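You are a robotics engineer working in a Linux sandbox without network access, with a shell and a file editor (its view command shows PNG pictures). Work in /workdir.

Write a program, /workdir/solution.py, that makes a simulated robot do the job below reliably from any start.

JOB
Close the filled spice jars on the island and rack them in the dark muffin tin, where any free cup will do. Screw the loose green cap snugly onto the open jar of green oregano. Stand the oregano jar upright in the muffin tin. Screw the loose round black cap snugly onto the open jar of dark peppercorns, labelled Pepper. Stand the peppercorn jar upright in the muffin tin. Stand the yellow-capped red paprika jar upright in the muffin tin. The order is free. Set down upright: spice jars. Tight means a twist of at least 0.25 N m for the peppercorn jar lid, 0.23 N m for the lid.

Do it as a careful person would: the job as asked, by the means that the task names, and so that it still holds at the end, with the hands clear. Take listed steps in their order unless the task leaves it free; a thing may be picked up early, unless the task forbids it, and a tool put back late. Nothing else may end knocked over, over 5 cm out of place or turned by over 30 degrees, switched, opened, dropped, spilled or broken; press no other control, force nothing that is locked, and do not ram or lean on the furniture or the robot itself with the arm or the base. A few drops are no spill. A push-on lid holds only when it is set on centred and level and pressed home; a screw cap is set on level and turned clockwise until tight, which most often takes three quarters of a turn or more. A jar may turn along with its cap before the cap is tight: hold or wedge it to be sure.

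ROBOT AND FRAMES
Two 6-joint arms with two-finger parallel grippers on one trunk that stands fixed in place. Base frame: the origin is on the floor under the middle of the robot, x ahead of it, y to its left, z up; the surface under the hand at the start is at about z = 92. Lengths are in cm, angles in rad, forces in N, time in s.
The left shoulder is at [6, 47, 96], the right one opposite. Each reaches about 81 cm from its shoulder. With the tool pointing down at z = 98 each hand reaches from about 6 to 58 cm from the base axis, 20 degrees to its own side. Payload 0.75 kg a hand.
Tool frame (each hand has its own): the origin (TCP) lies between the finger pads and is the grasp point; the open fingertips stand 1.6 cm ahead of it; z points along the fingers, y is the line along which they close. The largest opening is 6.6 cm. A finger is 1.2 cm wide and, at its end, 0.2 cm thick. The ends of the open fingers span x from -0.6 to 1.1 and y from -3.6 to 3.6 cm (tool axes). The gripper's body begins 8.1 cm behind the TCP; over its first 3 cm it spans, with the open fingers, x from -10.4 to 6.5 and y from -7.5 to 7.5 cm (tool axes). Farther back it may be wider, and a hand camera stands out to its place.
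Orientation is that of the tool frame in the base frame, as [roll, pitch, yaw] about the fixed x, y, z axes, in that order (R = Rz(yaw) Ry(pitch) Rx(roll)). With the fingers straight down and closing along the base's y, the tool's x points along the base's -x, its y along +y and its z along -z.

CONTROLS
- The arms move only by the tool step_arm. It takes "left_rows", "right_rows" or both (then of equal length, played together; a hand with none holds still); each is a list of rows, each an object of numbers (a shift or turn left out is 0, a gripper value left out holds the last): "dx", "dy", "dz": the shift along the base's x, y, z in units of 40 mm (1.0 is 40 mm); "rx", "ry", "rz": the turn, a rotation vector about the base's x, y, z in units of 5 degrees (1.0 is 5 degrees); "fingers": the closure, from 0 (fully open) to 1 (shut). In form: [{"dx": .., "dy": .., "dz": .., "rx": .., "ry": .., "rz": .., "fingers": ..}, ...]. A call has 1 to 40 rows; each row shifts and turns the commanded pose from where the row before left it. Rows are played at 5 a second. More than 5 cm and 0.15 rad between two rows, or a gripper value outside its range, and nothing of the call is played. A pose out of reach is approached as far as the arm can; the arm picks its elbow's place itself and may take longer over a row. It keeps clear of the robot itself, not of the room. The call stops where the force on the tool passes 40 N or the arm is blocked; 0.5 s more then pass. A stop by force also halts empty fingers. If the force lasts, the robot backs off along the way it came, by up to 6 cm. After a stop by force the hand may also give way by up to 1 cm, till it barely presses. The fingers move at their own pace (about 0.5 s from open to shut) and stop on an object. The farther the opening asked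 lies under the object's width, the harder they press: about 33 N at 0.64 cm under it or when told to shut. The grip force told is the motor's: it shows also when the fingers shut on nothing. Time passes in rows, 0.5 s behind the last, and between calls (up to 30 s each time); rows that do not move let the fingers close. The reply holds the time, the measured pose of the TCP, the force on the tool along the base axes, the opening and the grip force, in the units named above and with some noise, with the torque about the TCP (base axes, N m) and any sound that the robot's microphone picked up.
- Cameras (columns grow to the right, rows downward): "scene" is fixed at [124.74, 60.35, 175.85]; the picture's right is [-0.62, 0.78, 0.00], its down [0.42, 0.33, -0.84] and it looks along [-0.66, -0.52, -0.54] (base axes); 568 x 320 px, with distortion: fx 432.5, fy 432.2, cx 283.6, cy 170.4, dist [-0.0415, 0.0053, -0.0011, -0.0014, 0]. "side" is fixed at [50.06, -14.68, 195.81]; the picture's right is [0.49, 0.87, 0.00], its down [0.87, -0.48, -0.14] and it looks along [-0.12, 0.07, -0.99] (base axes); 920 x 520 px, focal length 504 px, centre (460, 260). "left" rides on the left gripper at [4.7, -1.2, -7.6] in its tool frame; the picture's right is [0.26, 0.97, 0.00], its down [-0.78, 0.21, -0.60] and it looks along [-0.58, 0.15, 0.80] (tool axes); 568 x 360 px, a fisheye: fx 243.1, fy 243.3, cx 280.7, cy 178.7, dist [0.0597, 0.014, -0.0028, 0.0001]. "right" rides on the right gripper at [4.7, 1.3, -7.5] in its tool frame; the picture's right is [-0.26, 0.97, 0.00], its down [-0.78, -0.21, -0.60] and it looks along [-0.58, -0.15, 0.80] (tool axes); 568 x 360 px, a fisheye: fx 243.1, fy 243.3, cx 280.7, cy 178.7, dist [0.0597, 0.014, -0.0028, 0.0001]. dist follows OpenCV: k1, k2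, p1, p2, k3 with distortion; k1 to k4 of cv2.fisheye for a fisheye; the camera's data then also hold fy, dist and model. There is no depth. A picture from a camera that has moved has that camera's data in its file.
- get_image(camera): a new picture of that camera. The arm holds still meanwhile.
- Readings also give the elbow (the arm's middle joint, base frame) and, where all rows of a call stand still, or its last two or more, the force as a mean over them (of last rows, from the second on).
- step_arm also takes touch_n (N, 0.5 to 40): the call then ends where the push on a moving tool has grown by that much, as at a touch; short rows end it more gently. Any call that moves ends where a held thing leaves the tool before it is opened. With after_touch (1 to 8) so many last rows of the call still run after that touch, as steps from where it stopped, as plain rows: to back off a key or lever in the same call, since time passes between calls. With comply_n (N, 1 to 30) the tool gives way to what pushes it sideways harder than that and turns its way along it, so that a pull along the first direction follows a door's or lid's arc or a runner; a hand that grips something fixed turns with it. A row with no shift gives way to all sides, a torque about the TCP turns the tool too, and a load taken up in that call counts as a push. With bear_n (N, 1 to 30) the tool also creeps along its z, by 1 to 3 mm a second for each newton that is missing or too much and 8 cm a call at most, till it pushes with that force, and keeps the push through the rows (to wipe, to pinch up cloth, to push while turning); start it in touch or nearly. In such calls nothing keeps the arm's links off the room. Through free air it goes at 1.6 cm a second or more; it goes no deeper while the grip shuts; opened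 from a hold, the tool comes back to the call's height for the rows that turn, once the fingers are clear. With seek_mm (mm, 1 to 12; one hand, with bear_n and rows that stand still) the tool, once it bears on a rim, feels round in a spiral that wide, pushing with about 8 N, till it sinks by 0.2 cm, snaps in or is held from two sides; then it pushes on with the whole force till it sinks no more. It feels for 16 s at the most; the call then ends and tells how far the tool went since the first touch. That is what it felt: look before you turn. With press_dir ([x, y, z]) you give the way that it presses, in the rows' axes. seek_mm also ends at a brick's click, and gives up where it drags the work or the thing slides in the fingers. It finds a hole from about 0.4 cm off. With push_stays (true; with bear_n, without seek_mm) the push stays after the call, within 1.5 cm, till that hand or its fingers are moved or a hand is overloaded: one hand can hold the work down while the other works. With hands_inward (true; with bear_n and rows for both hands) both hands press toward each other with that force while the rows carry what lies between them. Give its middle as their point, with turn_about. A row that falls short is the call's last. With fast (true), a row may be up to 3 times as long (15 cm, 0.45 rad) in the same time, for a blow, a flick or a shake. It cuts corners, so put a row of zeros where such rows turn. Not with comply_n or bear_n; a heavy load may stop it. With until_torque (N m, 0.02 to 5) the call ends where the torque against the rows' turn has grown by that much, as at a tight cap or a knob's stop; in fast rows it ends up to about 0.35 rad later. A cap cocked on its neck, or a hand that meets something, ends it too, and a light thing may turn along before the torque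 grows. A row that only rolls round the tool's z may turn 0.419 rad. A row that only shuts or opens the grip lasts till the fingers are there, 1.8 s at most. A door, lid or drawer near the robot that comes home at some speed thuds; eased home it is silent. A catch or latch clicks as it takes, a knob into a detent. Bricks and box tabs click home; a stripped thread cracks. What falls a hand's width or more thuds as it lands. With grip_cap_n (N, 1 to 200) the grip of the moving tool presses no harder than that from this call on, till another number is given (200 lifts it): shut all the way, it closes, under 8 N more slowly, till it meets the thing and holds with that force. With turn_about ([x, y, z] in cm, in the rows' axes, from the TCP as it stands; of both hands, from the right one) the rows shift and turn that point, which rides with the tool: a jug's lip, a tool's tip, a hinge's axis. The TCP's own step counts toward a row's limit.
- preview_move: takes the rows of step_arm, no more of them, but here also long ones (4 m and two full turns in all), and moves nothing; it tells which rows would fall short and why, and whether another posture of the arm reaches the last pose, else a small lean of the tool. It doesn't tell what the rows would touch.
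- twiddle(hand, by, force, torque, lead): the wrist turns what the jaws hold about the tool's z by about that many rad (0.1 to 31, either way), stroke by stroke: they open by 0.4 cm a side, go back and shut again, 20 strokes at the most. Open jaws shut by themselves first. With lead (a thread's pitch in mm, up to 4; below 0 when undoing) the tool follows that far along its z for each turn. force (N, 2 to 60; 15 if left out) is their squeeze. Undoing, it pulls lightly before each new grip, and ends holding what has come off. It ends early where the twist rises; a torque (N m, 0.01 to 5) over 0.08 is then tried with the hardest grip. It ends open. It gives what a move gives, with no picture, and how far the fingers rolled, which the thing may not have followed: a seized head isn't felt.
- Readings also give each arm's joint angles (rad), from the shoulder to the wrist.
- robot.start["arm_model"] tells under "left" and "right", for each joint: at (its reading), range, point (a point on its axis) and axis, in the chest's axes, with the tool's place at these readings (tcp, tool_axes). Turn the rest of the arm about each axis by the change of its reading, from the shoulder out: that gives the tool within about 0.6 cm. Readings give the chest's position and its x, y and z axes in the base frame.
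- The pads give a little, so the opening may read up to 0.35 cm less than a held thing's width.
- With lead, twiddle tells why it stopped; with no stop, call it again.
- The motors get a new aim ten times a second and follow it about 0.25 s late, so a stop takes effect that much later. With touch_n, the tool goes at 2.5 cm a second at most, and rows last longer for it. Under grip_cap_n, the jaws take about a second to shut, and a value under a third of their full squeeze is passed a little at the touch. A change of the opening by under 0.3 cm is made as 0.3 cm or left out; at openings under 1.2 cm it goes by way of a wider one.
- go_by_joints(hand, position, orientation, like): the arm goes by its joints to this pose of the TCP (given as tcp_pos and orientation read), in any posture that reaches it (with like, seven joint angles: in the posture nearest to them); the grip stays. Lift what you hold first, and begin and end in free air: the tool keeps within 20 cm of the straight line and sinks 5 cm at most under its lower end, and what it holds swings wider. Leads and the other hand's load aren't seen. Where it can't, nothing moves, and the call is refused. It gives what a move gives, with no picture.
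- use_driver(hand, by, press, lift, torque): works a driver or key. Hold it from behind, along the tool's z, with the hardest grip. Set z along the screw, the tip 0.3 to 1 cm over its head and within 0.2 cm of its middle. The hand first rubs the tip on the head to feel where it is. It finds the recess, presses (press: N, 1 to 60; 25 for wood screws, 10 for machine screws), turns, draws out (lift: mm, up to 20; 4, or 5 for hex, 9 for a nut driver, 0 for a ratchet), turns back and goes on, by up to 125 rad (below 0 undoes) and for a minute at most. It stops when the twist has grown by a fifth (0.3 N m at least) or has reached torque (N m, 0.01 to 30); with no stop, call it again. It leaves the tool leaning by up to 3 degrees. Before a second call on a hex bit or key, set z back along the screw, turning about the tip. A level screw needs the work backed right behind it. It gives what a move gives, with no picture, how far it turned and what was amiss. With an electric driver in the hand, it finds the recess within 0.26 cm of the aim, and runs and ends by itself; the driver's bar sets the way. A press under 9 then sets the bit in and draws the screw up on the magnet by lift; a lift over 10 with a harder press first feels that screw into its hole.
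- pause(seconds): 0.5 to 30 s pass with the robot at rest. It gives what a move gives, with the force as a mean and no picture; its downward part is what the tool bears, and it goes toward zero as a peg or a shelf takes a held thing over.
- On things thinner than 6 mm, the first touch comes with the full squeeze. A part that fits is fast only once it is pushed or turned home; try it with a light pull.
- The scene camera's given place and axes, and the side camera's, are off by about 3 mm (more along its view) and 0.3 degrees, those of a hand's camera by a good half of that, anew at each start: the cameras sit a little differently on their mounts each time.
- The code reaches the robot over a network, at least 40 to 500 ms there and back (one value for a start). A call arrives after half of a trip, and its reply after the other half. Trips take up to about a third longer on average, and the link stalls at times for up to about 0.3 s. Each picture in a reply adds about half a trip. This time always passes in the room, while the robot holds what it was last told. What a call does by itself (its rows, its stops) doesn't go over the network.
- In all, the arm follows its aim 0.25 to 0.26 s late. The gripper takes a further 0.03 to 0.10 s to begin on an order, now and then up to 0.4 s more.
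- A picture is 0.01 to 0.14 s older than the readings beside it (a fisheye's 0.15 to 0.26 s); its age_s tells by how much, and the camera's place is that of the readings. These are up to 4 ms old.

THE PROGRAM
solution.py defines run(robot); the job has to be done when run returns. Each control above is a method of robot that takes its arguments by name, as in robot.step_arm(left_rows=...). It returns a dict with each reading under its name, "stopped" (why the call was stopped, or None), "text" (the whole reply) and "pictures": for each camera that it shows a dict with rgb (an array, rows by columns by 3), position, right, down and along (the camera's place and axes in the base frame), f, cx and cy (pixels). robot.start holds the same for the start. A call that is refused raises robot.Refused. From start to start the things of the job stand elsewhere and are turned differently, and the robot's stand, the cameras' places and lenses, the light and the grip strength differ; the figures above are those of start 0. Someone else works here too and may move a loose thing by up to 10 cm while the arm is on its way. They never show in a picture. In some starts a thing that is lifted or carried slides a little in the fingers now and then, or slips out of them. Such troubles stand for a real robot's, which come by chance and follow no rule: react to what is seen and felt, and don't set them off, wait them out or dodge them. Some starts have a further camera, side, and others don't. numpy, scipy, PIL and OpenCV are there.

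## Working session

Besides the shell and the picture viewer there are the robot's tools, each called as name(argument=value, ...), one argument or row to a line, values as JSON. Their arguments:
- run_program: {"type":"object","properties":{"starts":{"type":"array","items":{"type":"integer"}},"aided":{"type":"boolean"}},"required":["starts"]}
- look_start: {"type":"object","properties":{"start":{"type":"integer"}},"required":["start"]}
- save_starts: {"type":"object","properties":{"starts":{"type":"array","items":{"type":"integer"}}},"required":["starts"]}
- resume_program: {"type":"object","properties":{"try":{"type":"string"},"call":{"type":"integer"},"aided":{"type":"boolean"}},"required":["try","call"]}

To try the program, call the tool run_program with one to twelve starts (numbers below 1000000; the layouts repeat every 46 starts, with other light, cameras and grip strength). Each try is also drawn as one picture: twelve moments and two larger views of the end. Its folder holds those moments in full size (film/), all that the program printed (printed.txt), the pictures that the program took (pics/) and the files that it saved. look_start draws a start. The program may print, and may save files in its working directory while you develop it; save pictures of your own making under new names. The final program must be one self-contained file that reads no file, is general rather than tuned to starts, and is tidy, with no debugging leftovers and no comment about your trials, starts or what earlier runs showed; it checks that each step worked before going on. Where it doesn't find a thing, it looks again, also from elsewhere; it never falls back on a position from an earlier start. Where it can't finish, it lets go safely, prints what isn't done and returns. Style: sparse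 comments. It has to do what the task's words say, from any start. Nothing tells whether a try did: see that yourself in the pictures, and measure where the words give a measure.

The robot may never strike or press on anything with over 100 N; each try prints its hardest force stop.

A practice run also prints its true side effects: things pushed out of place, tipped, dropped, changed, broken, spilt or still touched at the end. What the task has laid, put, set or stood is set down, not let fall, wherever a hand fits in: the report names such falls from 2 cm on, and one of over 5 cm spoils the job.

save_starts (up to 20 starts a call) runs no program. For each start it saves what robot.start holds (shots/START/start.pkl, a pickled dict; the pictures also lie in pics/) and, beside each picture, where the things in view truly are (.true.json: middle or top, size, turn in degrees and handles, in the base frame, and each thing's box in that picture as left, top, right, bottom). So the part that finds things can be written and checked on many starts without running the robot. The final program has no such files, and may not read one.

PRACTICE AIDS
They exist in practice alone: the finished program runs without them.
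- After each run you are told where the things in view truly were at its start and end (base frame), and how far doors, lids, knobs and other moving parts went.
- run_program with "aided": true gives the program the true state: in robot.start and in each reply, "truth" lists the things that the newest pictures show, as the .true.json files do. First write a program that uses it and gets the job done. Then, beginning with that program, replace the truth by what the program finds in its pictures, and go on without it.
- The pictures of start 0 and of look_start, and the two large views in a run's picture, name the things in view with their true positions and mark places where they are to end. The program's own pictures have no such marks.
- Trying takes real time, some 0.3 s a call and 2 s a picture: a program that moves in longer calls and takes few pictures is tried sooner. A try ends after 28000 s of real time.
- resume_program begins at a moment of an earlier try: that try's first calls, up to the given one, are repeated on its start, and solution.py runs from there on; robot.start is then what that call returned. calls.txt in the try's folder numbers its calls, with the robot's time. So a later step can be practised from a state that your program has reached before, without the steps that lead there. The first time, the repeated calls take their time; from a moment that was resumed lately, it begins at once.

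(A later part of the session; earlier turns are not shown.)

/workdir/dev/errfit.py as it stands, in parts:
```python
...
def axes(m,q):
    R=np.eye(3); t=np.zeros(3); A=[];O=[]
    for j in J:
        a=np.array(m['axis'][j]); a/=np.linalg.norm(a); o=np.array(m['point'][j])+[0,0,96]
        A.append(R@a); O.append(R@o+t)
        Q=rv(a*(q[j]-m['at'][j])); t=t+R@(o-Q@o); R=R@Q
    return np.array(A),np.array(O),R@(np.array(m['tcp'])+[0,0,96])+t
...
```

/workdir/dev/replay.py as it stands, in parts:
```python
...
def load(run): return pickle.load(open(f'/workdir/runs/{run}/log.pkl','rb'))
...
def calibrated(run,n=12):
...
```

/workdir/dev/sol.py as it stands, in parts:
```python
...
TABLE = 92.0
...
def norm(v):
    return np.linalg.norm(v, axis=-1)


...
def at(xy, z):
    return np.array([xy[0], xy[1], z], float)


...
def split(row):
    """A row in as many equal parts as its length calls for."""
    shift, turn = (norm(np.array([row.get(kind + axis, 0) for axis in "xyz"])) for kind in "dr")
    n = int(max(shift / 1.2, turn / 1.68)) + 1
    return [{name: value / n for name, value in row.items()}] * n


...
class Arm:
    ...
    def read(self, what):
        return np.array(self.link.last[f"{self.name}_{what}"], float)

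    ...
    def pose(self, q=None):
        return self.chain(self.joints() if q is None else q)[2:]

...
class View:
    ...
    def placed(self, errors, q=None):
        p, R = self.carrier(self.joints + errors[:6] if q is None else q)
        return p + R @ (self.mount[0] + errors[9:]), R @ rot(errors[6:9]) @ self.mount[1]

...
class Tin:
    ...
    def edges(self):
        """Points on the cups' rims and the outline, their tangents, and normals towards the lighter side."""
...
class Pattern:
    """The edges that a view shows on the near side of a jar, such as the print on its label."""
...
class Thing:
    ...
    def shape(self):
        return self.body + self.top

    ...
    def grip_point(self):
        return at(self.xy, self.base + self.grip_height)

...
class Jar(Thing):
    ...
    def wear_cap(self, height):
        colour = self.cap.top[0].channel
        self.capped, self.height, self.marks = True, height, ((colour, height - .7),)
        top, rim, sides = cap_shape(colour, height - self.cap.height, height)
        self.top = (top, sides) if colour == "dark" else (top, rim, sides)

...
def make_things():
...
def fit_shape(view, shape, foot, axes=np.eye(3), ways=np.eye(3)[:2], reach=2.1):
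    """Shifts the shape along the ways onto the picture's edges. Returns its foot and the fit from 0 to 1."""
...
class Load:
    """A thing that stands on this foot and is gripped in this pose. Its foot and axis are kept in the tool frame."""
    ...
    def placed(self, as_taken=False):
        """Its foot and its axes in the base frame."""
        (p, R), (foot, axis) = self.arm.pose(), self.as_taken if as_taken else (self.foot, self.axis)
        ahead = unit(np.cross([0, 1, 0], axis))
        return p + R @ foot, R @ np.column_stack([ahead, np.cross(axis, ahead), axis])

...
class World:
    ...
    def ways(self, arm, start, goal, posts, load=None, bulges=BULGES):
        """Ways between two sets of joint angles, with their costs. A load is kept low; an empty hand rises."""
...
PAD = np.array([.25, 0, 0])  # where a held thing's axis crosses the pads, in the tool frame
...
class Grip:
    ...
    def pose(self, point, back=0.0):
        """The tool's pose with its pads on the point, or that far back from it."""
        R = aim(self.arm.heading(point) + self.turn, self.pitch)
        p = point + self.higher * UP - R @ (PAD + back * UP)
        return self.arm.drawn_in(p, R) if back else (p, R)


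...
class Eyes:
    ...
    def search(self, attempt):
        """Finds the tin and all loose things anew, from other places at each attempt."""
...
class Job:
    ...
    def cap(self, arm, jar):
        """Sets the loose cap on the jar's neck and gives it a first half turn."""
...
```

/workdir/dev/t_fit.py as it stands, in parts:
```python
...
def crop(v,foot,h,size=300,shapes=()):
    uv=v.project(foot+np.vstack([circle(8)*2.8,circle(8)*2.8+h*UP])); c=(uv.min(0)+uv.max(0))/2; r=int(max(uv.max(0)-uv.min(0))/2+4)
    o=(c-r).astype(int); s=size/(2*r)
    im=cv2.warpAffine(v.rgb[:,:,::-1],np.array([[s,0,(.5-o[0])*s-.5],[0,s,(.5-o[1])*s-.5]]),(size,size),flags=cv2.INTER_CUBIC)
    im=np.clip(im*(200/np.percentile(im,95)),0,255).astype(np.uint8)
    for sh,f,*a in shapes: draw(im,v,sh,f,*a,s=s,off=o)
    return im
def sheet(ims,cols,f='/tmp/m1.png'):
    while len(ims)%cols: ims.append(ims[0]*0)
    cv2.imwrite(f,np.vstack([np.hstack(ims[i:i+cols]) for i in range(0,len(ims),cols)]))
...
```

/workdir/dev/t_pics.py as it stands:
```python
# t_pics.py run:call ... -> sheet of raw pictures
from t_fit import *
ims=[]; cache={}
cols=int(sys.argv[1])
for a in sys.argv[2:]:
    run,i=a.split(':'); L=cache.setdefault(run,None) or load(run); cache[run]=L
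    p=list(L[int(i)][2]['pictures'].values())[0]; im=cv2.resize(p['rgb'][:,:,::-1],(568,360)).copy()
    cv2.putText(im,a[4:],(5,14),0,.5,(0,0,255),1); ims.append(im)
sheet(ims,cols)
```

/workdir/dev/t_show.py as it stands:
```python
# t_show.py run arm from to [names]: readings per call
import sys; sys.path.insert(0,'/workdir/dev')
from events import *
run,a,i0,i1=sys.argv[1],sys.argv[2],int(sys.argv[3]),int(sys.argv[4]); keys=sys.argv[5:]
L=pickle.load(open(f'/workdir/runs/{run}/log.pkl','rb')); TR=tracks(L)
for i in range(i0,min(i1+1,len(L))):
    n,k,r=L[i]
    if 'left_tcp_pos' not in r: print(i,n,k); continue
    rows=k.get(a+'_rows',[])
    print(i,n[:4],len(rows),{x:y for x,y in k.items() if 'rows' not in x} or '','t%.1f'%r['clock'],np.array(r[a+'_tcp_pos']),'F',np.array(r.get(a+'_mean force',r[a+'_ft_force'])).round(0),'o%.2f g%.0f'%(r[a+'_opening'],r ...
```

```bash
cd /workdir; cat dev/t_fit.py | head -40; grep -E "loc|grasp" runs/025_start2/details.txt | cut -c1-100; python dev/t_show.py 025_start2 left 330 356 pep
```

```text
from replay import *
def draw(im,v,shape,foot,axes=np.eye(3),s=1,col=(0,0,255),off=(0,0)):
    for u in (v.project(foot+np.vstack([p.edge((v.pos-foot)@axes)[0] for p in shape])@axes.T)+.5-off)*s-.5: cv2.circle(im,(int(round(u[0]*16)),int(round(u[1]*16))),14,col,-1,cv2.LINE_AA,4)
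def crop(v,foot,h,size=300,shapes=()):
    uv=v.project(foot+np.vstack([circle(8)*2.8,circle(8)*2.8+h*UP])); c=(uv.min(0)+uv.max(0))/2; r=int(max(uv.max(0)-uv.min(0))/2+4)
    o=(c-r).astype(int); s=size/(2*r)
    im=cv2.warpAffine(v.rgb[:,:,::-1],np.array([[s,0,(.5-o[0])*s-.5],[0,s,(.5-o[1])*s-.5]]),(size,size),flags=cv2.INTER_CUBIC)
    im=np.clip(im*(200/np.percentile(im,95)),0,255).astype(np.uint8)
    for sh,f,*a in shapes: draw(im,v,sh,f,*a,s=s,off=o)
    return im
def sheet(ims,cols,f='/tmp/m1.png'):
    while len(ims)%cols: ims.append(ims[0]*0)
    cv2.imwrite(f,np.vstack([np.hstack(ims[i:i+cols]) for i in range(0,len(ims),cols)]))
if __name__=='__main__':
  ims=[]
  for run in sys.argv[2:]:
    L,tin,arms,cams,V=calibrated(run); notes=pickle.load(open(f'runs/{run}/notes.pkl','rb')); jars,caps=make_things(); TH={t.name:t for t in jars+caps}; T=truth_of(L[0][2]['truth'])
    for i,name,xy in notes:
        if name[:3] not in sys.argv[1].split(','): continue
        th=TH[name]; v=V[i]; sh=th.mouth if getattr(th,'mouth',0) and norm(v.pos[:2]-xy)<4 else th.shape; foot,sc=fit_shape(v,sh,at(xy,TABLE)); print(run,i,name,foot[:2]-T[name[:3]]['centre'][:2],'%.2f'%sc)
        ims.append(crop(v,foot,th.height,360,[(sh,foot)]))
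  sheet(ims,3 if len(ims)<7 else 4 if len(ims)%4==0 else 3)
#53 loc pap d22 shift 0.34 err [-0.47  0.2 ]
#56 loc pap d17 shift 0.17 err [-0.32  0.29]
#59 loc pap d13 shift 0.01 err [-0.33  0.29]
#62 grasp pap 4.17
#129 loc gre d22 shift 0.17 err [-0.73  0.07]
#132 loc gre d13 shift 0.10 err [-0.72 -0.03]
#135 loc gre d11 shift 0.02 err [-0.7  -0.05]
#137 grasp gre 3.81
#150 loc gre d22 shift 0.47 err [-0.71  0.08]
#153 loc gre d13 shift 0.05 err [-0.73  0.03]
#156 loc gre d11 shift 0.04 err [-0.73 -0.01]
#160 grasp gre 3.78
#180 loc ore d23 shift 0.25 err [-0.93  0.11]
#183 loc ore d16 shift 0.12 err [-0.81  0.11]
#186 loc ore d13 shift 0.02 err [-0.8   0.11]
#190 grasp ore 4.2
#206 loc ore d28 shift 0.44 err [-0.5   0.32]
#209 loc ore d17 shift 0.03 err [-0.53  0.34]
#212 loc ore d13 shift 0.06 err [-0.57  0.37]
#217 grasp ore 3.88
#226 grasp gre 3.74
#232 grasp gre 3.81
#250 loc ore d23 shift 0.32 err [-0.87  0.02]
#253 loc ore d16 shift 0.04 err [-0.86  0.06]
#256 loc ore d13 shift 0.09 err [-0.77  0.04]
#259 grasp ore 4.23
#278 loc ore d22 shift 0.43 err [-0.85  0.09]
#281 loc ore d16 shift 0.08 err [-0.77  0.07]
#284 loc ore d13 shift 0.05 err [-0.73  0.11]
#289 grasp ore 4.2
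#333 loc pep d22 shift 0.39 err [-0.81  0.33]
#336 loc pep d16 shift 0.02 err [-0.81  0.35]
#339 loc pep d13 shift 0.10 err [-0.73  0.3 ]
#342 grasp pep 4.55
330 step 19  t568.9 [ 29.5  58.8 117.2] F [ 1. -0. -7.] o6.61 g0 pepjar [48.3  9.  98.1] t0
331 step 21  t574.1 [ 42.6  12.9 110.2] F [-10.  12.  -8.] o6.61 g0 pepjar [48.3  9.  98.1] t0 peplid [40.   3.1 93.1] t0
332 paus 0 {'seconds': 0.5} t575.5 [ 42.6  12.8 110.2] F [-11.  11.  -8.] o6.61 g0 pepjar [48.3  9.  98.1] t0 peplid [40.   3.1 93.1] t0
333 get_image {'camera': 'left'}
334 step 3  t577.6 [ 44.6  10.8 105.6] F [ 1. -1.  6.] o6.61 g0 pepjar [48.3  9.  98.1] t0 peplid [40.   3.1 93.1] t0
335 paus 0 {'seconds': 0.5} t579.0 [ 44.6  10.8 105.5] F [ 1. -2.  6.] o6.61 g0 pepjar [48.3  9.  98.1] t0 peplid [40.   3.1 93.1] t0
336 get_image {'camera': 'left'}
337 step 2  t580.9 [ 45.9   9.6 102. ] F [-11.  11.  -3.] o6.61 g0 pepjar [48.3  9.  98.1] t0 peplid [40.   3.1 93.1] t0
338 paus 0 {'seconds': 0.5} t582.3 [ 45.9   9.5 102. ] F [-11.  11.  -3.] o6.61 g0 pepjar [48.3  9.  98.1] t0 peplid [40.   3.1 93.1] t0
339 get_image {'camera': 'left'}
340 step 5  t584.8 [47.4  7.8 98.1] F [-11.  13.  -2.] o6.61 g0 pepjar [48.3  9.  98.1] t0 peplid [40.   3.1 93.1] t0
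341 step 1  t585.9 [47.6  7.6 98.2] F [-11.  11.  -2.] o6.61 g0 pepjar [48.3  9.  98.1] t0 peplid [40.   3.1 93.1] t0
342 step 2  t587.4 [47.6  7.6 98.2] F [-11.  11.  -1.] o4.55 g26 peplid [40.   3.1 93.1] t0 pepjar [48.2  8.9 98.2] t0
343 get_image {'camera': 'left'}
344 step 4  t589.6 [47.8  7.6 99.8] F [ -1.   2. -10.] o4.55 g26 peplid [40.   3.1 93.1] t0 pepjar [48.4  8.9 99.8] t1
345 get_image {'camera': 'left'}
346 step 8  t593.5 [ 44.3  12.2 100.4] F [ 12. -12.   0.] o4.55 g25 peplid [40.   3.1 93.1] t0 pepjar [45.2 13.1 98.2] t1
347 get_image {'camera': 'left'}
348 step 4  t596.0 [ 42.3  14.6 100.4] F [ 11. -12.   1.] o4.55 g26 peplid [40.   3.1 93.1] t0 pepjar [43.1 15.5 98.2] t0
349 get_image {'camera': 'left'}
350 step 3  t598.0 [ 42.4  14.5 100.4] F [ 3. -4. 20.] o4.55 g26 peplid [40.   3.1 93.1] t0 pepjar [43.3 15.4 98.2] t1
351 step 3  t599.5 [ 42.4  14.5 100.3] F [-10.   8.  10.] o4.55 g26 pepjar [43.3 15.4 98.2] t0 peplid [40.   3.1 93.1] t0
352 get_image {'camera': 'left'}
353 step 2  t601.4 [ 42.4  14.6 100.4] F [ 1. -2. -1.] o4.51 g26 peplid [40.   3.1 93.1] t0 pepjar [43.2 15.5 98.2] t0
354 step 3  t602.9 [ 42.5  14.4 100.3] F [-0.  2. 18.] o4.51 g26 peplid [40.   3.1 93.1] t0 pepjar [43.4 15.3 98.2] t0
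355 step 3  t604.4 [ 42.5  14.4 100.3] F [-8.  8. 10.] o4.51 g26 peplid [40.   3.1 93.1] t0 pepjar [43.4 15.3 98.1] t0
356 get_image {'camera': 'left'}
```

```bash
cd /workdir; rm -f /tmp/m1.png; python dev/t_pics.py 2 025_start2:339 025_start2:343 025_start2:345 025_start2:347
```

```text
(no output)
```

View /tmp/m1.png

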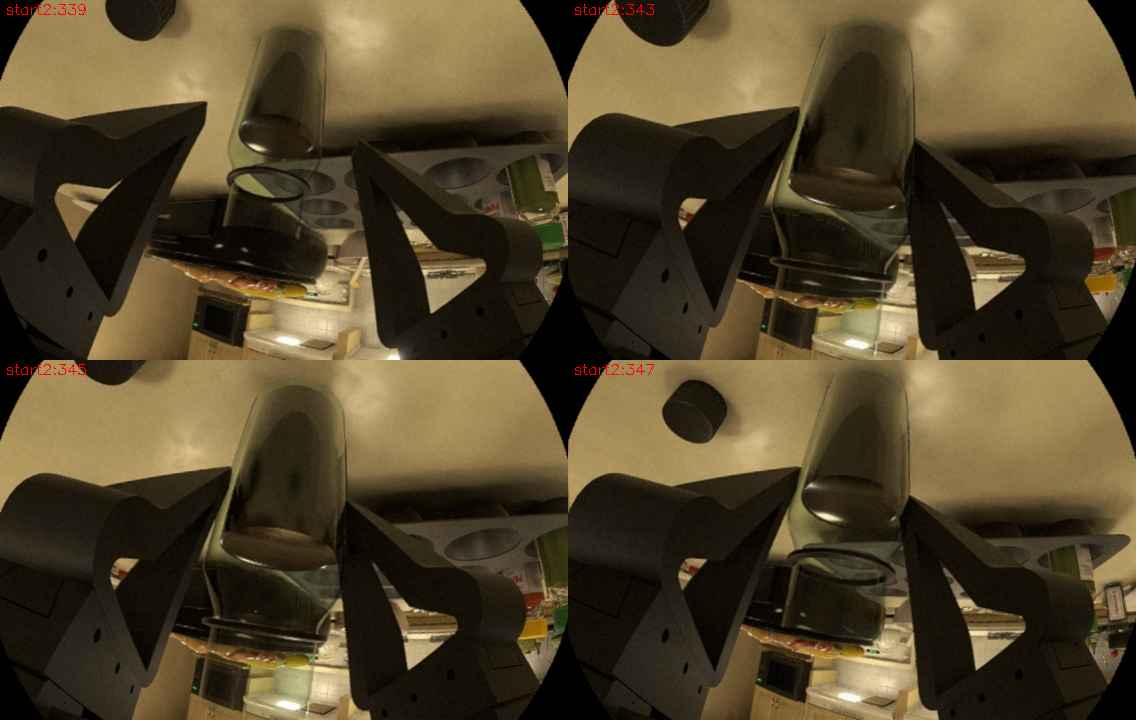

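```bash
cd /workdir; cat dev/t_track.py | head -60; cat > /tmp/a.py <<'EOF'
import sys; sys.path.insert(0,'/workdir/dev')
from t_fit import *
L,tin,arms,cams,V=calibrated('025_start2'); jars,caps=make_things(); pep=jars[2]
ims=[]
for i,f in ((339,(47.55,9.3,92)),(343,(47.3,9.3,92)),(347,(44.1,13.7,92.1))):
    v=V[i]; foot,sc=fit_shape(v,pep.shape,np.array(f),reach=.6); print(i,foot,sc,[round(fit_shape(v,(p,),foot,ways=np.zeros((1,3)),reach=0)[1],2) for p in pep.shape])
    ims.append(crop(v,foot,pep.height,480,[(pep.shape,foot)]))
sheet(ims,3)
EOF
rm -f /tmp/m1.png; python /tmp/a.py
```

```text
from ds import *
import types
ims=[]
for run in sys.argv[1:] or RUNS:
    L,tin,arms,cams,V=calibrated(run); TR=tracks(L); off=frame(L,tin)+.18*UP
    keys=sorted([k for k in TR[0] if k.startswith('spijar')],key=lambda k:int(k[6:])); load=None
    for i,now in enumerate(TR):
        n,k,r=L[i]
        if load and any('fingers' in row for row in k.get(load.arm.name+'_rows',[])): load=None
        if i not in V or not V[i].camera.arm: continue
        v=V[i]; arm=v.camera.arm; arm.link.last=v.state; p,R=arm.pose()
        if v.state[v.name+'_gripper_force']<5: continue
        T=[(k,t) for k,t in now.items() if 'jar' in k and 'lid' not in k and norm((t['centre']+off-p)[:2])<5.5 and abs(t['centre'][2]-p[2])<6]
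        if not T or (not load and (T[0][1]['tilt']>2 or abs(T[0][1]['centre'][2]-p[2])>2.5)): continue
        k,t=T[0]; kind='pep' if k.startswith('pep') else 'pap' if k==keys[0] else 'ore'; c=t['centre']+off
        lid=[u for k2,u in now.items() if 'lid' in k2 and 4<norm(np.subtract(u['centre'],t['centre']))<6.2 and u['centre'][2]>t['centre'][2]]
        if not load:
            jars,caps=make_things(); j=jars[('pap','ore','pep').index(kind)]; j.xy=c[:2]
            if lid and j.cap: j.wear_cap(j.closed_height)
            foot=c-HALF[kind]*UP; foot-=R[:,1]*((c-p)@R[:,1])
            foot,f00=fit_shape(v,j.shape,foot,ways=np.array([np.cross(R[:,1],UP),.4*UP]),reach=.75); foot,f00=fit_shape(v,j.shape,foot,reach=.6)
            load=Load(j,types.SimpleNamespace(arm=arm,pitch=0),foot,(p,R)); Eyes.note_jar(None,v,load); c0=(c-p)@R; m0=load.foot+HALF[kind]*load.axis
            print('%s #%d %s%s p%d n%d fit %.2f/%.2f'%(run[9:],i,kind,'C'*j.capped,np.arcsin(-R[2,2])/DEG,len(load.shape[-1].edges[0]),f00,load.fit),end='')
        else:
            E=types.SimpleNamespace(note_jar=lambda v,l:Eyes.note_jar(None,v,l)); f0=load.fit
            still=fit_shape(v,load.shape,*load.placed(),reach=0)[1]; t0=time.time(); r=Eyes.track_jar(E,v,load); foot,axes=load.placed()
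            print(' | #%d'%i,np.round(getattr(E,"dbg",[]),2).tolist(),r and round(r,1),'true',((c-p)@R-c0)[::2].round(1),'t%d'%t['tilt'],*(('got',(load.foot+HALF[kind]*load.axis-m0)[::2].round(1),'t%d'%(np.arccos(axes[2,2])/DEG),'%.1fs'%(time.time()-t0)) if r else ()),end='')
            if r!=0: ims.append(crop(v,foot,10,300,[(load.shape,foot,axes)]))
        if not any(j in V and j>i and j<i+12 for j in range(i,i+12)) or True: pass
        nxt=[j for j in V if j>i and V[j].camera.arm is arm]
        if not nxt or any('fingers' in row for q in range(i,nxt[0]) for row in L[q][1].get(arm.name+'_rows',[])): print()
if ims: sheet(ims[:12],6)
339 [47.56  9.32 92.  ] 0.3536373175519533 [0.49, 0.35, 0.3, 0.18, 0.22, 0.53, 0.32, 0.32]
343 [46.73  9.73 92.  ] 0.10748067078732941 [0.07, 0.35, 0.22, 0.07, 0.19, 0.26, 0.18, -0.21]
347 [44.27 13.65 92.1 ] 0.21600341017268015 [0.21, 0.42, -0.19, 0.2, 0.23, 0.68, 0.17, 0.12]
```

View /tmp/m1.png

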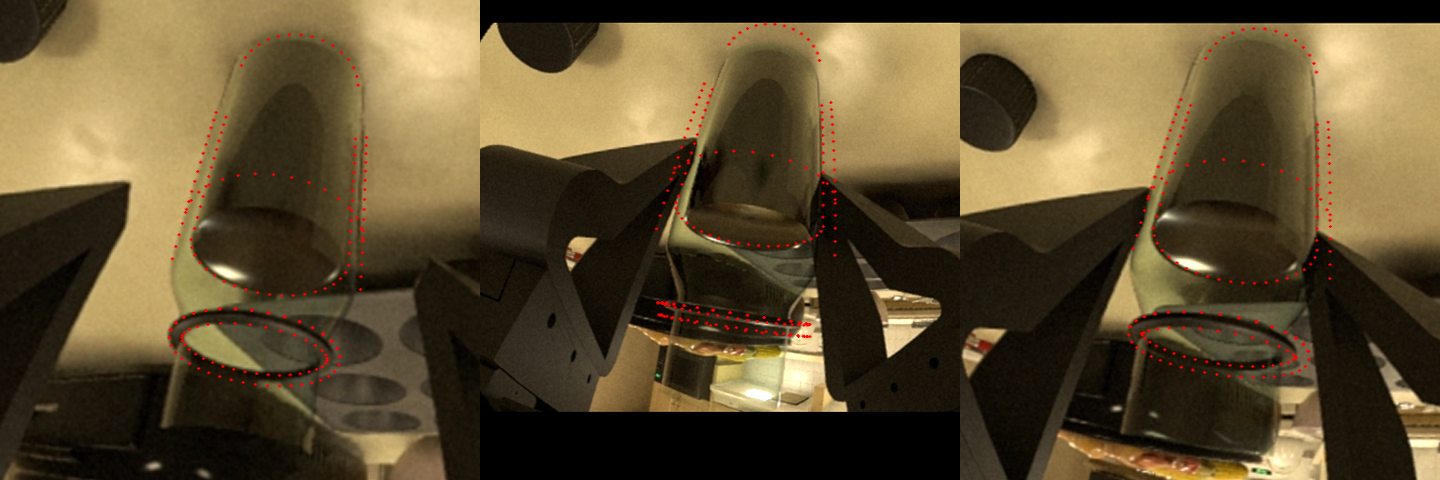

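```bash
cd /workdir; for r in runs/024_* runs/025_*; do echo -n "${r#runs/} "; awk '/ grasp /{g=1;next} / load (pep|ore|pap)/{if(g){printf "%s:%s/%s ", $1,$3,$7}; g=0}' $r/details.txt; echo; done; grep -h "load \(pep\|ore\|pap\)" runs/02[45]_*/details.txt | python -c "
import sys,re,numpy as np
E=[]
for l in sys.stdin:
    m=re.search(r'err \[(.*?)\]',l)
    if m: E.append([float(x) for x in m.group(1).split()])
E=np.array(E); print(len(E),np.percentile(E,[1,5,50,95,99],axis=0))"; grep "load \(pep\|ore\|pap\)" runs/02[45]_*/details.txt | python -c "
import sys,re
for l in sys.stdin:
    m=re.search(r'err \[(.*?)\]',l)
    if m and abs(float(m.group(1).split()[2]))>.6 and 'start2/' not in l: print(l[5:].strip().replace('/details.txt',''))" | head -30
```

```text
024_start1 #67:pap/0.61 #147:ore/0.66 #215:ore/0.63 #265:pep/0.28 #372:pep/0.56 
024_start6 #65:pap/0.64 #149:ore/0.57 #245:ore/0.59 #297:pep/0.53 #411:pep/0.60 
025_start10 #65:pap/0.59 #93:pap/0.57 #223:pep/0.62 #284:ore/0.21 #313:ore/0.58 #505:ore/0.63 
025_start11 #69:pap/0.61 #148:ore/0.58 #221:ore/0.54 #271:pep/0.47 #383:pep/0.52 
025_start13 #64:pap/0.63 #134:pep/0.35 #322:ore/0.55 #438:pep/0.66 
025_start14 #66:pap/0.60 #99:pap/0.61 #194:ore/0.60 #277:ore/0.58 #332:pep/0.49 #445:pep/0.58 
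025_start15 #65:pap/0.60 #92:pap/0.65 #188:ore/0.56 #284:ore/0.60 #336:pep/0.25 #448:pep/0.42 
025_start16 #68:pap/0.47 #299:pep/0.52 #408:pep/0.58 #458:ore/0.64 #547:ore/0.65 
025_start17 #69:pap/0.65 #281:pep/0.34 #362:ore/0.53 #440:ore/0.45 
025_start18 #65:pap/0.63 #147:ore/0.60 #245:ore/0.57 #347:pep/0.53 #426:pep/0.52 
025_start19 #65:pap/0.64 #147:ore/0.30 #215:ore/0.51 #273:pep/0.61 #405:pep/0.61 
025_start2 #65:pap/0.56 #193:ore/0.56 #262:ore/0.47 #292:ore/0.61 #345:pep/0.10 
025_start7 #66:pap/0.51 #140:pep/0.52 #401:ore/0.66 #500:ore/0.68 #712:pep/0.57 
025_start9 #64:pap/0.67 #115:ore/0.55 #318:ore/0.58 #366:pep/0.30 #503:pep/0.47 
852 [[-1.1   -0.649 -0.4  ]
 [-1.    -0.4   -0.1  ]
 [-0.     0.2    0.   ]
 [ 0.8    0.7    0.2  ]
 [ 0.9    0.9    2.   ]]
025_start16:#88 load pap moved 0.12 fit 0.58 foot [ 53.1 -18.5  96.8] t1 err [-0.1 -0.4  1.4] t0 o4.32
```

```bash
cd /workdir; cat > dev/t_ref.py <<'EOF'
# reference pictures at picks
from t_fit import *
import re,types
import solmod_shim
def picks(run):
    L,tin,arms,cams,V=calibrated(run); lines=open(f'/workdir/runs/{run}/details.txt').read().split('\n')
    for a,b in zip(lines,lines[1:]):
        if ' grasp ' in a and re.search(' load (pep|ore|pap)',b):
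            i=int(a.split()[0][1:]); n=max(int(f.split('state')[-1][:-4]) for f in glob.glob(f'/workdir/runs/{run}/state*.pkl') if int(f.split('state')[-1][:-4])<i)
            job=pickle.load(open(f'/workdir/runs/{run}/state{n}.pkl','rb')); kind=a.split()[2]
            old=[j for j in job.world.jars if j.name[:3]==kind][0]; j=[j for j in make_things()[0] if j.name[:3]==kind][0]
            if old.capped and j.cap: j.wear_cap(old.height)
            v0=V[max(k for k in V if k<i)]; v=V[i+1]; arm=v.camera.arm; arm.link.last=v.state; p,R=arm.pose()
            j.xy=fit_shape(v0,j.shape,at((p+R@PAD)[:2],TABLE),reach=1)[0][:2]
            foot=j.foot()-R[:,1]*((j.grip_point()-p)@R[:,1])
            yield i+1,v,j,foot,arm,V
if __name__=='__main__':
    ims=[]
    for run in sys.argv[1:]:
        for i,v,j,foot,arm,V in picks(run):
            f2,s2=fit_shape(v,j.shape,foot,reach=.6); f3,s3=fit_shape(v,j.shape,foot,ways=np.eye(3),reach=(.9,.9,.45))
            n=len(Pattern(v,j.radius,(.3,7.6),f3,np.eye(3)).edges[0])
            if s2<.36: print(run[4:],i,j.name[:3],'C'*j.capped,'%.2f'%s2,f2-foot,'%.2f'%s3,f3-foot,n); ims.append(crop(v,f3,j.height,300,[(j.shape,f3)]))
    sheet(ims[:15],5)
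EOF
cat > dev/solmod_shim.py <<'EOF'
import sys, sol
sys.modules['solmod'] = sol
EOF
cd dev; rm -f /tmp/m1.png; python t_ref.py $(cd ../runs; ls -d 024_* 025_*)
```

```text
start1 263 pep  0.01 [-0.1   0.58  0.  ] 0.43 [-0.03  0.33  0.25] 100
start1 370 pep C 0.35 [0.12 0.07 0.  ] 0.42 [0.05 0.14 0.06] 77
start6 295 pep  0.30 [-0.33 -0.31  0.  ] 0.31 [ 0.08  0.19 -0.08] 100
start10 282 ore  0.04 [0.12 0.5  0.  ] 0.34 [-0.68  0.13  0.28] 43
start10 311 ore  0.26 [-0.16  0.04  0.  ] 0.34 [-0.09  0.35 -0.11] 100
start11 146 ore C 0.35 [ 0.31 -0.07  0.  ] 0.39 [ 0.2  -0.04 -0.05] 82
start11 219 ore C 0.27 [ 0.23 -0.1   0.  ] 0.44 [ 0.23 -0.07 -0.14] 97
start11 381 pep C 0.33 [0.  0.1 0. ] 0.36 [-0.03  0.08  0.03] 68
start13 132 pep  0.20 [-0.13 -0.35  0.  ] 0.35 [ 0.2   0.3  -0.14] 100
start13 320 ore C 0.34 [-0.15 -0.16  0.  ] 0.40 [ 0.03 -0.21 -0.06] 57
start14 330 pep  0.28 [-0.13  0.51  0.  ] 0.28 [-0.13  0.51  0.  ] 100
start14 443 pep C 0.36 [-0.3  0.4  0. ] 0.38 [-0.27  0.38 -0.03] 86
start15 186 ore C 0.29 [-0.18  0.    0.  ] 0.48 [-0.03 -0.08 -0.12] 91
start15 334 pep  0.09 [-0.8   0.53  0.  ] 0.22 [ 0.63 -0.86 -0.07] 100
start16 66 pap C 0.19 [-0.23  0.08  0.  ] 0.32 [-0.05  0.03  0.09] 67
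start16 297 pep C 0.35 [-0.02  0.04  0.  ] 0.38 [0.02 0.04 0.03] 69
start16 406 pep C 0.32 [-0.1  0.1  0. ] 0.33 [-0.03  0.    0.03] 100
start17 279 pep C 0.16 [-0.33  0.17  0.  ] 0.40 [ 0.13  0.   -0.13] 56
start17 438 ore C 0.29 [0.41 0.14 0.  ] 0.42 [ 0.48  0.1  -0.12] 43
start18 243 ore C 0.36 [-0.13 -0.11  0.  ] 0.40 [ 0.09 -0.15 -0.07] 72
start18 345 pep C 0.31 [ 0.1  -0.13  0.  ] 0.42 [-0.02 -0.06  0.09] 69
start18 424 pep C 0.29 [-0.03 -0.04  0.  ] 0.39 [-0.16  0.04  0.09] 77
start19 145 ore C 0.19 [ 0.2  -0.23  0.  ] 0.44 [ 0.27 -0.48 -0.19] 33
start19 213 ore C 0.33 [ 0.12 -0.32  0.  ] 0.47 [ 0.15 -0.32 -0.06] 50
start19 403 pep C 0.35 [-0.09  0.04  0.  ] 0.35 [-0.09  0.04  0.  ] 95
start2 63 pap C 0.29 [ 0.05 -0.15  0.  ] 0.51 [ 0.27 -0.44 -0.36] 100
start2 260 ore C 0.19 [0.02 0.08 0.  ] 0.43 [ 0.2  -0.06 -0.17] 77
start2 343 pep  0.09 [-0.52  0.68  0.  ] 0.33 [ 0.6  -0.53 -0.28] 48
start7 64 pap C 0.33 [0.16 0.02 0.  ] 0.53 [0.13 0.08 0.15] 54
start7 710 pep C 0.31 [0.02 0.18 0.  ] 0.31 [0.02 0.18 0.  ] 100
start9 113 ore  0.27 [ 0.05 -0.05  0.  ] 0.37 [-0.42  0.35  0.44] 100
start9 316 ore C 0.35 [-0.21  0.23  0.  ] 0.36 [-0.09  0.14  0.12] 57
start9 364 pep  0.23 [0.3  0.21 0.  ] 0.28 [-0.42 -0.17  0.12] 65
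start9 501 pep C 0.36 [0.25 0.22 0.  ] 0.36 [0.4  0.47 0.06] 51
```

View /tmp/m1.png

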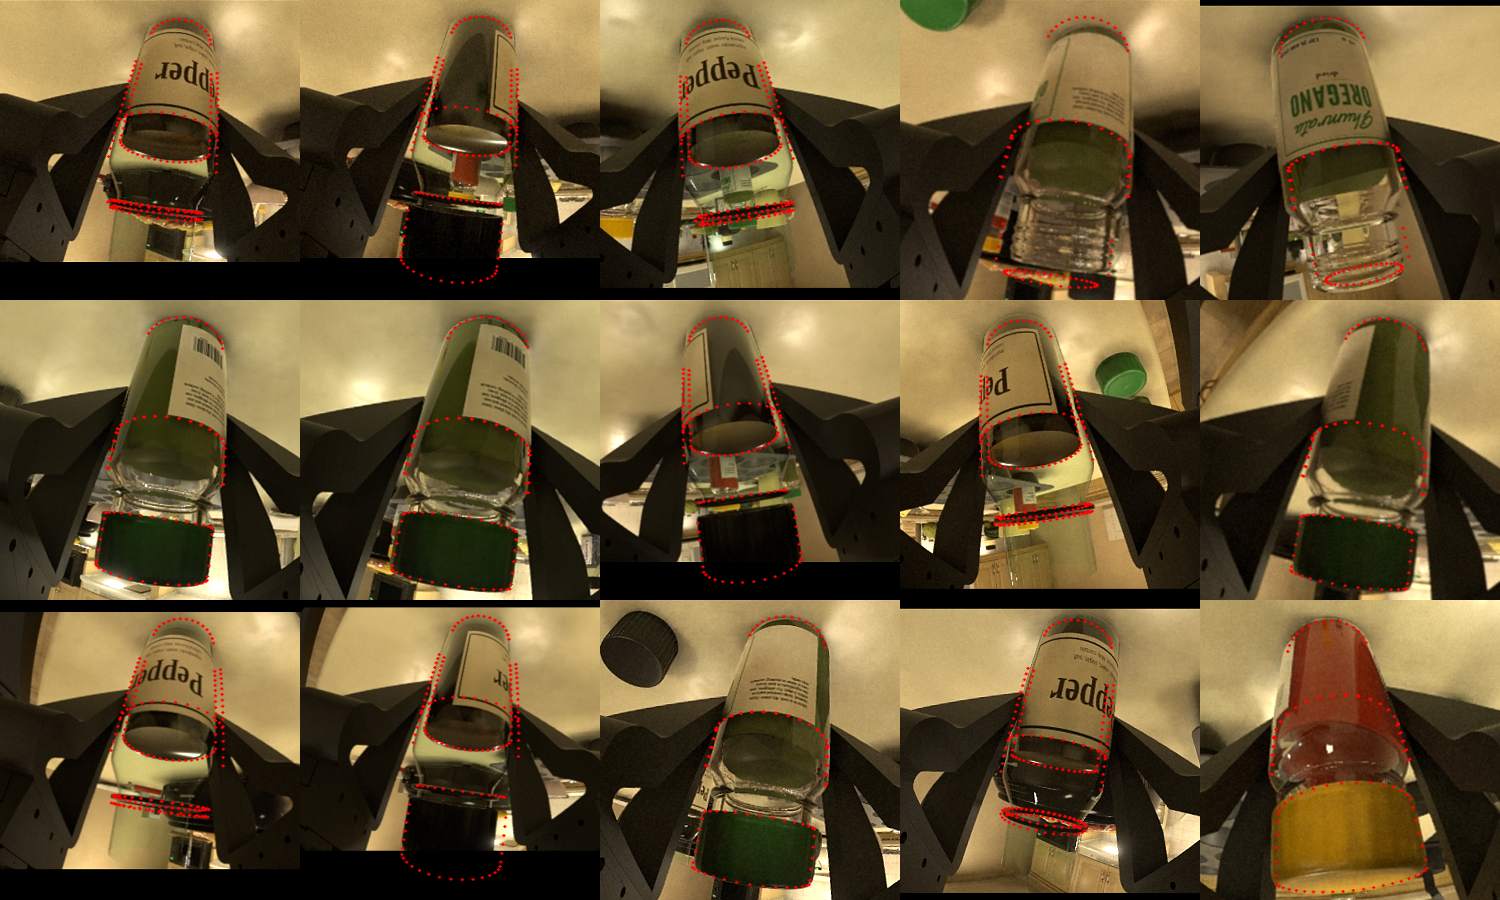

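```bash
cd /workdir; p(){ echo "== $1"; awk -F'[# ]' -v a=$2 -v b=$3 '$2>=a && $2<=b' runs/$1/details.txt | grep -v spot | cut -c1-150; }; p 025_start7 187 204; p 025_start7 275 292;  p 025_start9 128 159; p 025_start17 116 133; p 025_start17 176 227; p 025_start10 365 426; rm -f /tmp/m1.png; python dev/t_pics.py 2 025_start7:204 025_start7:292 025_start9:159 025_start17:133
```

```text
== 025_start7
#190 loc gre d22 shift 0.09 err [0.62 0.28]
#193 loc gre d14 shift 0.03 err [0.61 0.26]
#196 loc gre d12 shift 0.03 err [0.62 0.28]
#199 grasp gre 3.78
#201 load gre moved 0.00 fit 0.00 foot [38.3 20.  93.8] t0 err [ 0.7  0.3 -0.1] t0 o3.78
== 025_start7
#278 loc gre d22 shift 0.02 err [0.6  0.26]
#281 loc gre d14 shift 0.04 err [0.57 0.25]
#284 loc gre d12 shift 0.02 err [0.57 0.23]
#287 grasp gre 3.78
#289 load gre moved -0.00 fit 0.00 foot [42.7 23.9 93.9] t0 err [ 0.6  0.3 -0.2] t0 o3.75
== 025_start9
#131 loc gre d25 shift 0.15 err [-0.07 -0.12]
#134 loc gre d15 shift 0.11 err [ 0.03 -0.08]
#137 loc gre d12 shift 0.04 err [ 0.05 -0.12]
#144 grasp gre 3.8
#146 load gre moved 0.00 fit 0.00 foot [35.2  0.7 94.1] t0 err [ 0.1 -0.1 -0.2] t0 o3.80
#156 seat ore False 0 (array([0.1, 0.5, 7.8]), 4, 0)
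== 025_start17
#119 loc bla d22 shift 0.18 err [0.15 0.5 ]
#122 loc bla d13 shift 0.10 err [0.06 0.45]
#125 loc bla d11 shift 0.03 err [0.06 0.48]
#128 grasp bla 3.73
#130 load bla moved 0.00 fit 0.00 foot [40.   7.5 94.1] t0 err [-0.   0.5 -0.1] t0 o3.73
== 025_start17
#179 loc bla d22 shift 0.34 err [-0.17  0.38]
#182 loc bla d13 shift 0.03 err [-0.19  0.4 ]
#185 loc bla d11 shift 0.04 err [-0.17  0.43]
#188 grasp bla 3.71
#190 load bla moved -0.00 fit 0.00 foot [32.3 23.6 94.2] t0 err [-0.1  0.4 -0.1] t0 o3.71
#201 seat pep False 0 (array([0.3, 0.1, 9.3]), 1, 0)
#212 seat pep False 0 (array([ 0.3, -0.1,  9.1]), 2, 0)
#222 seat pep True 0.2 (array([0.1, 0. , 5.7]), 1, 1)
== 025_start10
#368 loc gre d22 shift 0.07 err [-0.07 -0.04]
#371 loc gre d14 shift 0.02 err [-0.09 -0.04]
#374 loc gre d11 shift 0.05 err [-0.14 -0.04]
#377 grasp gre 3.73
#379 load gre moved 0.45 fit 0.00 foot [44.2 18.1 93.7] t0 err [-0.1 -0.  -0.3] t0 o3.73
#390 loc gre d22 shift 1.10 err [-0.13 -0.02]
#393 loc gre d14 shift 0.06 err [-0.2  -0.02]
#396 loc gre d12 shift 0.04 err [-0.2   0.02]
#399 grasp gre 3.8
#401 load gre moved -0.00 fit 0.00 foot [45.4 18.2 93.8] t0 err [-0.2  0.  -0. ] t1 o3.80
#411 seat ore False 0 (array([0.1, 0.2, 7.8]), 0, 0)
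#421 seat ore True 0 (array([0. , 0.1, 4.8]), 1, 1)
```

View /tmp/m1.png

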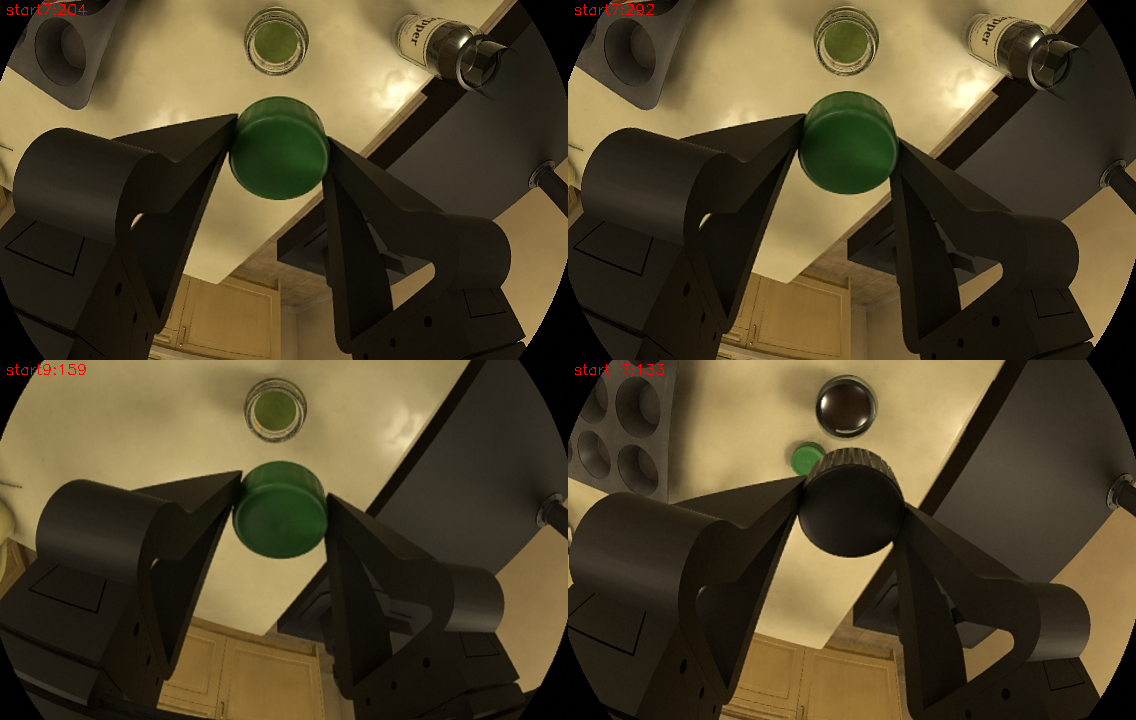

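```bash
cd /workdir/dev; cat > t_cap.py <<'EOF'
from t_fit import *
import re,types
ims=[]
for run in sys.argv[1:]:
    L,tin,arms,cams,V=calibrated(run); lines=open(f'/workdir/runs/{run}/details.txt').read().split('\n')
    for a,b in zip(lines,lines[1:]):
        if ' grasp ' in a and re.search(' load (gre|bla)',b):
            i=int(a.split()[0][1:]); cap=make_things()[1][a.split()[2]=='bla']
            v0=V[max(k for k in V if k<i)]; arm=v0.camera.arm; arm.link.last=L[i][2]; p,R=arm.pose()
            if R[2,2]>-.99: continue
            cap.xy=fit_shape(v0,cap.shape,at((p+R@PAD)[:2],TABLE),reach=1)[0][:2]
            foot=cap.foot()-R[:,1]*((cap.grip_point()-p)@R[:,1]); load=Load(cap,types.SimpleNamespace(arm=arm,pitch=0),foot,(p,R)); f0=load.foot
            out='%s %d %s'%(run[9:],i,cap.name[:3]); t0=None
            for j in range(i+1,len(L)):
                if any('fingers' in row for row in L[j][1].get(arm.name+'_rows',[])) or 'bear_n' in L[j][1]: break
                if j not in V or V[j].camera.arm is not arm: continue
                v=V[j]; arm.link.last=v.state; p,R=arm.pose(); foot,axes=load.placed(); ways=np.array([np.cross(R[:,1],axes[:,2]),R[:,1],axes[:,2]])
                t=min([t for t in v.truth if 'lid' in t['name']],key=lambda t:norm(t['centre']-p)); tr=(t['centre']-p)@R; t0=tr if t0 is None else t0
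                f3,s3=fit_shape(v,cap.shape,foot-.3*axes[:,2],axes,ways,(.6,.3,.75)); fn,sn=fit_shape(v,cap.shape[1:2],foot,axes,ways[:1],.9)
                f=lambda x:'%.2f,%.2f'%(x[0],x[2])
                out+=' | %d T %s t%d F %s(%.2f) N %.2f(%.2f)'%(j,f(tr-t0),t['tilt'],f((f3-p)@R-f0),s3,((fn-p)@R-f0)[0],sn)
            print(out)
EOF
python t_cap.py $(cd ../runs; ls -d 024_* 025_*) | cut -c1-200
```

```text
1 116 gre | 118 T 0.00,0.00 t1 F 0.18,-0.09(0.52) N 0.13(0.54) | 121 T 0.94,-0.04 t3 F 0.13,0.08(0.59) N 0.18(0.57)
1 297 bla | 299 T 0.00,0.00 t1 F 0.09,-0.15(0.62) N 0.05(0.35) | 302 T 0.71,0.09 t2 F 0.12,-0.03(0.65) N 0.10(0.72)
6 118 gre | 120 T 0.00,0.00 t0 F -0.00,0.07(0.59) N 0.03(0.53) | 123 T -0.33,-0.00 t4 F 0.11,0.14(0.59) N 0.13(0.47)
6 329 bla | 331 T 0.00,0.00 t0 F -0.07,0.14(0.58) N -0.05(0.60) | 334 T 0.21,0.24 t3 F -0.42,1.19(0.40) N -0.16(0.68)
10 139 bla | 141 T 0.00,0.00 t0 F -0.11,0.10(0.60) N -0.08(0.50) | 145 T 0.07,-0.04 t3 F -0.12,-0.10(0.42) N -0.17(0.50)
10 377 gre | 379 T 0.00,0.00 t0 F -0.20,0.34(0.56) N -0.08(0.54)
10 399 gre | 401 T 0.00,0.00 t1 F -0.15,0.18(0.49) N -0.08(0.54) | 404 T -0.09,0.04 t3 F -0.25,0.23(0.61) N -0.18(0.60) | 414 T -0.11,0.01 t0 F -0.27,0.23(0.61) N -0.20(0.61)
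11 118 gre | 120 T 0.00,0.00 t0 F -0.08,0.21(0.60) N -0.01(0.57) | 123 T 0.67,0.10 t3 F -0.18,0.25(0.61) N -0.11(0.53)
11 310 bla | 312 T 0.00,0.00 t0 F -0.03,-0.12(0.60) N -0.06(0.58) | 315 T -0.19,0.06 t4 F -0.09,-0.11(0.59) N -0.11(0.66)
13 162 bla | 164 T 0.00,0.00 t0 F -0.07,0.15(0.61) N -0.77(0.50) | 167 T -0.39,0.11 t4 F 0.14,-0.17(0.28) N 0.01(0.54)
13 237 gre | 239 T 0.00,0.00 t0 F -0.15,0.20(0.52) N -0.10(0.55) | 242 T -0.38,-0.03 t0 F -0.17,0.22(0.61) N -0.11(0.60)
14 161 gre | 163 T 0.00,0.00 t0 F -0.10,-0.05(0.58) N -0.13(0.56) | 166 T -0.22,0.08 t3 F -0.03,-0.00(0.61) N -0.03(0.52)
14 368 bla | 370 T 0.00,0.00 t0 F -0.00,0.18(0.50) N -0.71(0.38) | 373 T -0.26,-0.03 t1 F -0.02,0.25(0.64) N 0.01(0.66)
15 154 gre | 156 T 0.00,0.00 t1 F 0.05,0.00(0.56) N 0.06(0.59) | 159 T 0.63,0.05 t3 F 0.21,0.17(0.57) N 0.28(0.54)
15 364 bla | 366 T 0.00,0.00 t1 F -0.01,0.02(0.64) N -0.00(0.34) | 369 T 0.49,0.14 t1 F 0.08,0.12(0.70) N 0.12(0.54)
16 122 gre | 124 T 0.00,0.00 t0 F -0.05,-0.11(0.55) N -0.07(0.47) | 127 T -0.79,-0.13 t2 F -0.24,-0.15(0.63) N -0.26(0.58)
16 223 bla | 225 T 0.00,0.00 t1 F -0.05,-0.00(0.61) N -0.05(0.58) | 228 T 0.43,0.02 t3 F -0.17,0.83(0.52) N 0.01(0.69)
17 128 bla | 130 T 0.00,0.00 t0 F -0.10,0.20(0.59) N -0.77(0.34) | 133 T -0.08,0.07 t1 F -0.08,0.31(0.65) N -0.01(0.62) | 136 T -0.24,0.04 t0 F -0.08,0.20(0.70) N -0.05(0.67) | 138 T -0.33,0.10 t0 F -
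17 188 bla | 190 T 0.00,0.00 t0 F -0.20,0.11(0.62) N -0.18(0.34) | 193 T 0.56,-0.02 t3 F -0.26,0.12(0.66) N -0.25(0.52) | 204 T 0.58,-0.08 t1 F -0.25,0.07(0.65) N -0.23(0.61) | 215 T 0.60,-0.08 t1 F -
17 330 gre | 332 T 0.00,0.00 t1 F -0.04,0.18(0.54) N -0.00(0.50) | 335 T 0.97,0.06 t3 F -0.18,0.34(0.62) N -0.08(0.57)
18 114 gre | 116 T 0.00,0.00 t0 F -0.08,0.19(0.57) N -0.58(0.52) | 120 T 1.47,-0.07 t3 F -0.22,0.12(0.56) N -0.18(0.54)
18 313 bla | 315 T 0.00,0.00 t0 F -0.13,0.25(0.60) N -0.06(0.56) | 318 T 1.42,-0.02 t2 F -0.35,0.27(0.54) N -0.30(0.66)
19 115 gre | 117 T 0.00,0.00 t1 F -0.05,0.15(0.61) N -0.46(0.51) | 120 T 0.24,-0.04 t3 F 0.01,0.22(0.60) N 0.06(0.56)
19 296 bla | 298 T 0.00,0.00 t1 F -0.05,0.11(0.58) N -0.73(0.41) | 301 T -0.25,0.30 t2 F -0.08,0.05(0.37) N -0.07(0.58)
2 137 gre | 139 T 0.00,0.00 t0 F -0.02,0.26(0.57) N 0.03(0.39)
2 160 gre | 162 T 0.00,0.00 t0 F -0.12,0.27(0.51) N -0.03(0.50) | 165 T 0.47,0.20 t2 F -0.14,0.10(0.61) N -0.13(0.49)
7 199 gre | 201 T 0.00,0.00 t0 F 0.07,-0.08(0.58) N -0.06(0.36) | 204 T -0.13,0.04 t3 F -0.07,0.06(0.59) N -0.53(0.43) | 207 T -0.01,0.01 t3 F -0.20,0.03(0.56) N -0.17(0.55) | 209 T 0.26,-0.02 t2 F -0
7 287 gre | 289 T 0.00,0.00 t0 F 0.02,-0.11(0.56) N -0.06(0.41) | 292 T -0.32,0.10 t3 F -0.03,0.04(0.61) N -0.48(0.44) | 295 T -0.09,0.07 t3 F -0.07,0.13(0.57) N -0.02(0.58) | 297 T -0.02,0.10 t2 F -0
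7 370 gre | 372 T 0.00,0.00 t0 F -0.02,-0.07(0.55) N -0.05(0.51) | 375 T -0.28,0.01 t3 F -0.13,0.10(0.61) N -0.56(0.47)
7 631 bla | 633 T 0.00,0.00 t1 F 0.10,-0.16(0.55) N 0.05(0.59) | 636 T -0.13,0.01 t1 F 0.09,-0.11(0.64) N 0.08(0.56)
9 144 gre | 146 T 0.00,0.00 t0 F 0.03,0.03(0.58) N 0.02(0.49) | 149 T -0.73,0.02 t4 F -0.25,0.05(0.60) N -0.20(0.57) | 159 T -0.80,0.09 t4 F -0.29,0.15(0.63) N -0.23(0.62) | 162 T -0.75,0.09 t4 F -0.2
9 216 gre | 218 T 0.00,0.00 t0 F -0.07,0.06(0.51) N -0.08(0.54) | 221 T -0.81,0.08 t4 F -0.28,0.19(0.58) N -0.21(0.55)
9 395 bla | 397 T 0.00,0.00 t1 F 0.02,0.02(0.56) N 0.01(0.58) | 400 T 0.64,0.38 t3 F -0.16,1.24(0.42) N 0.13(0.69)
```

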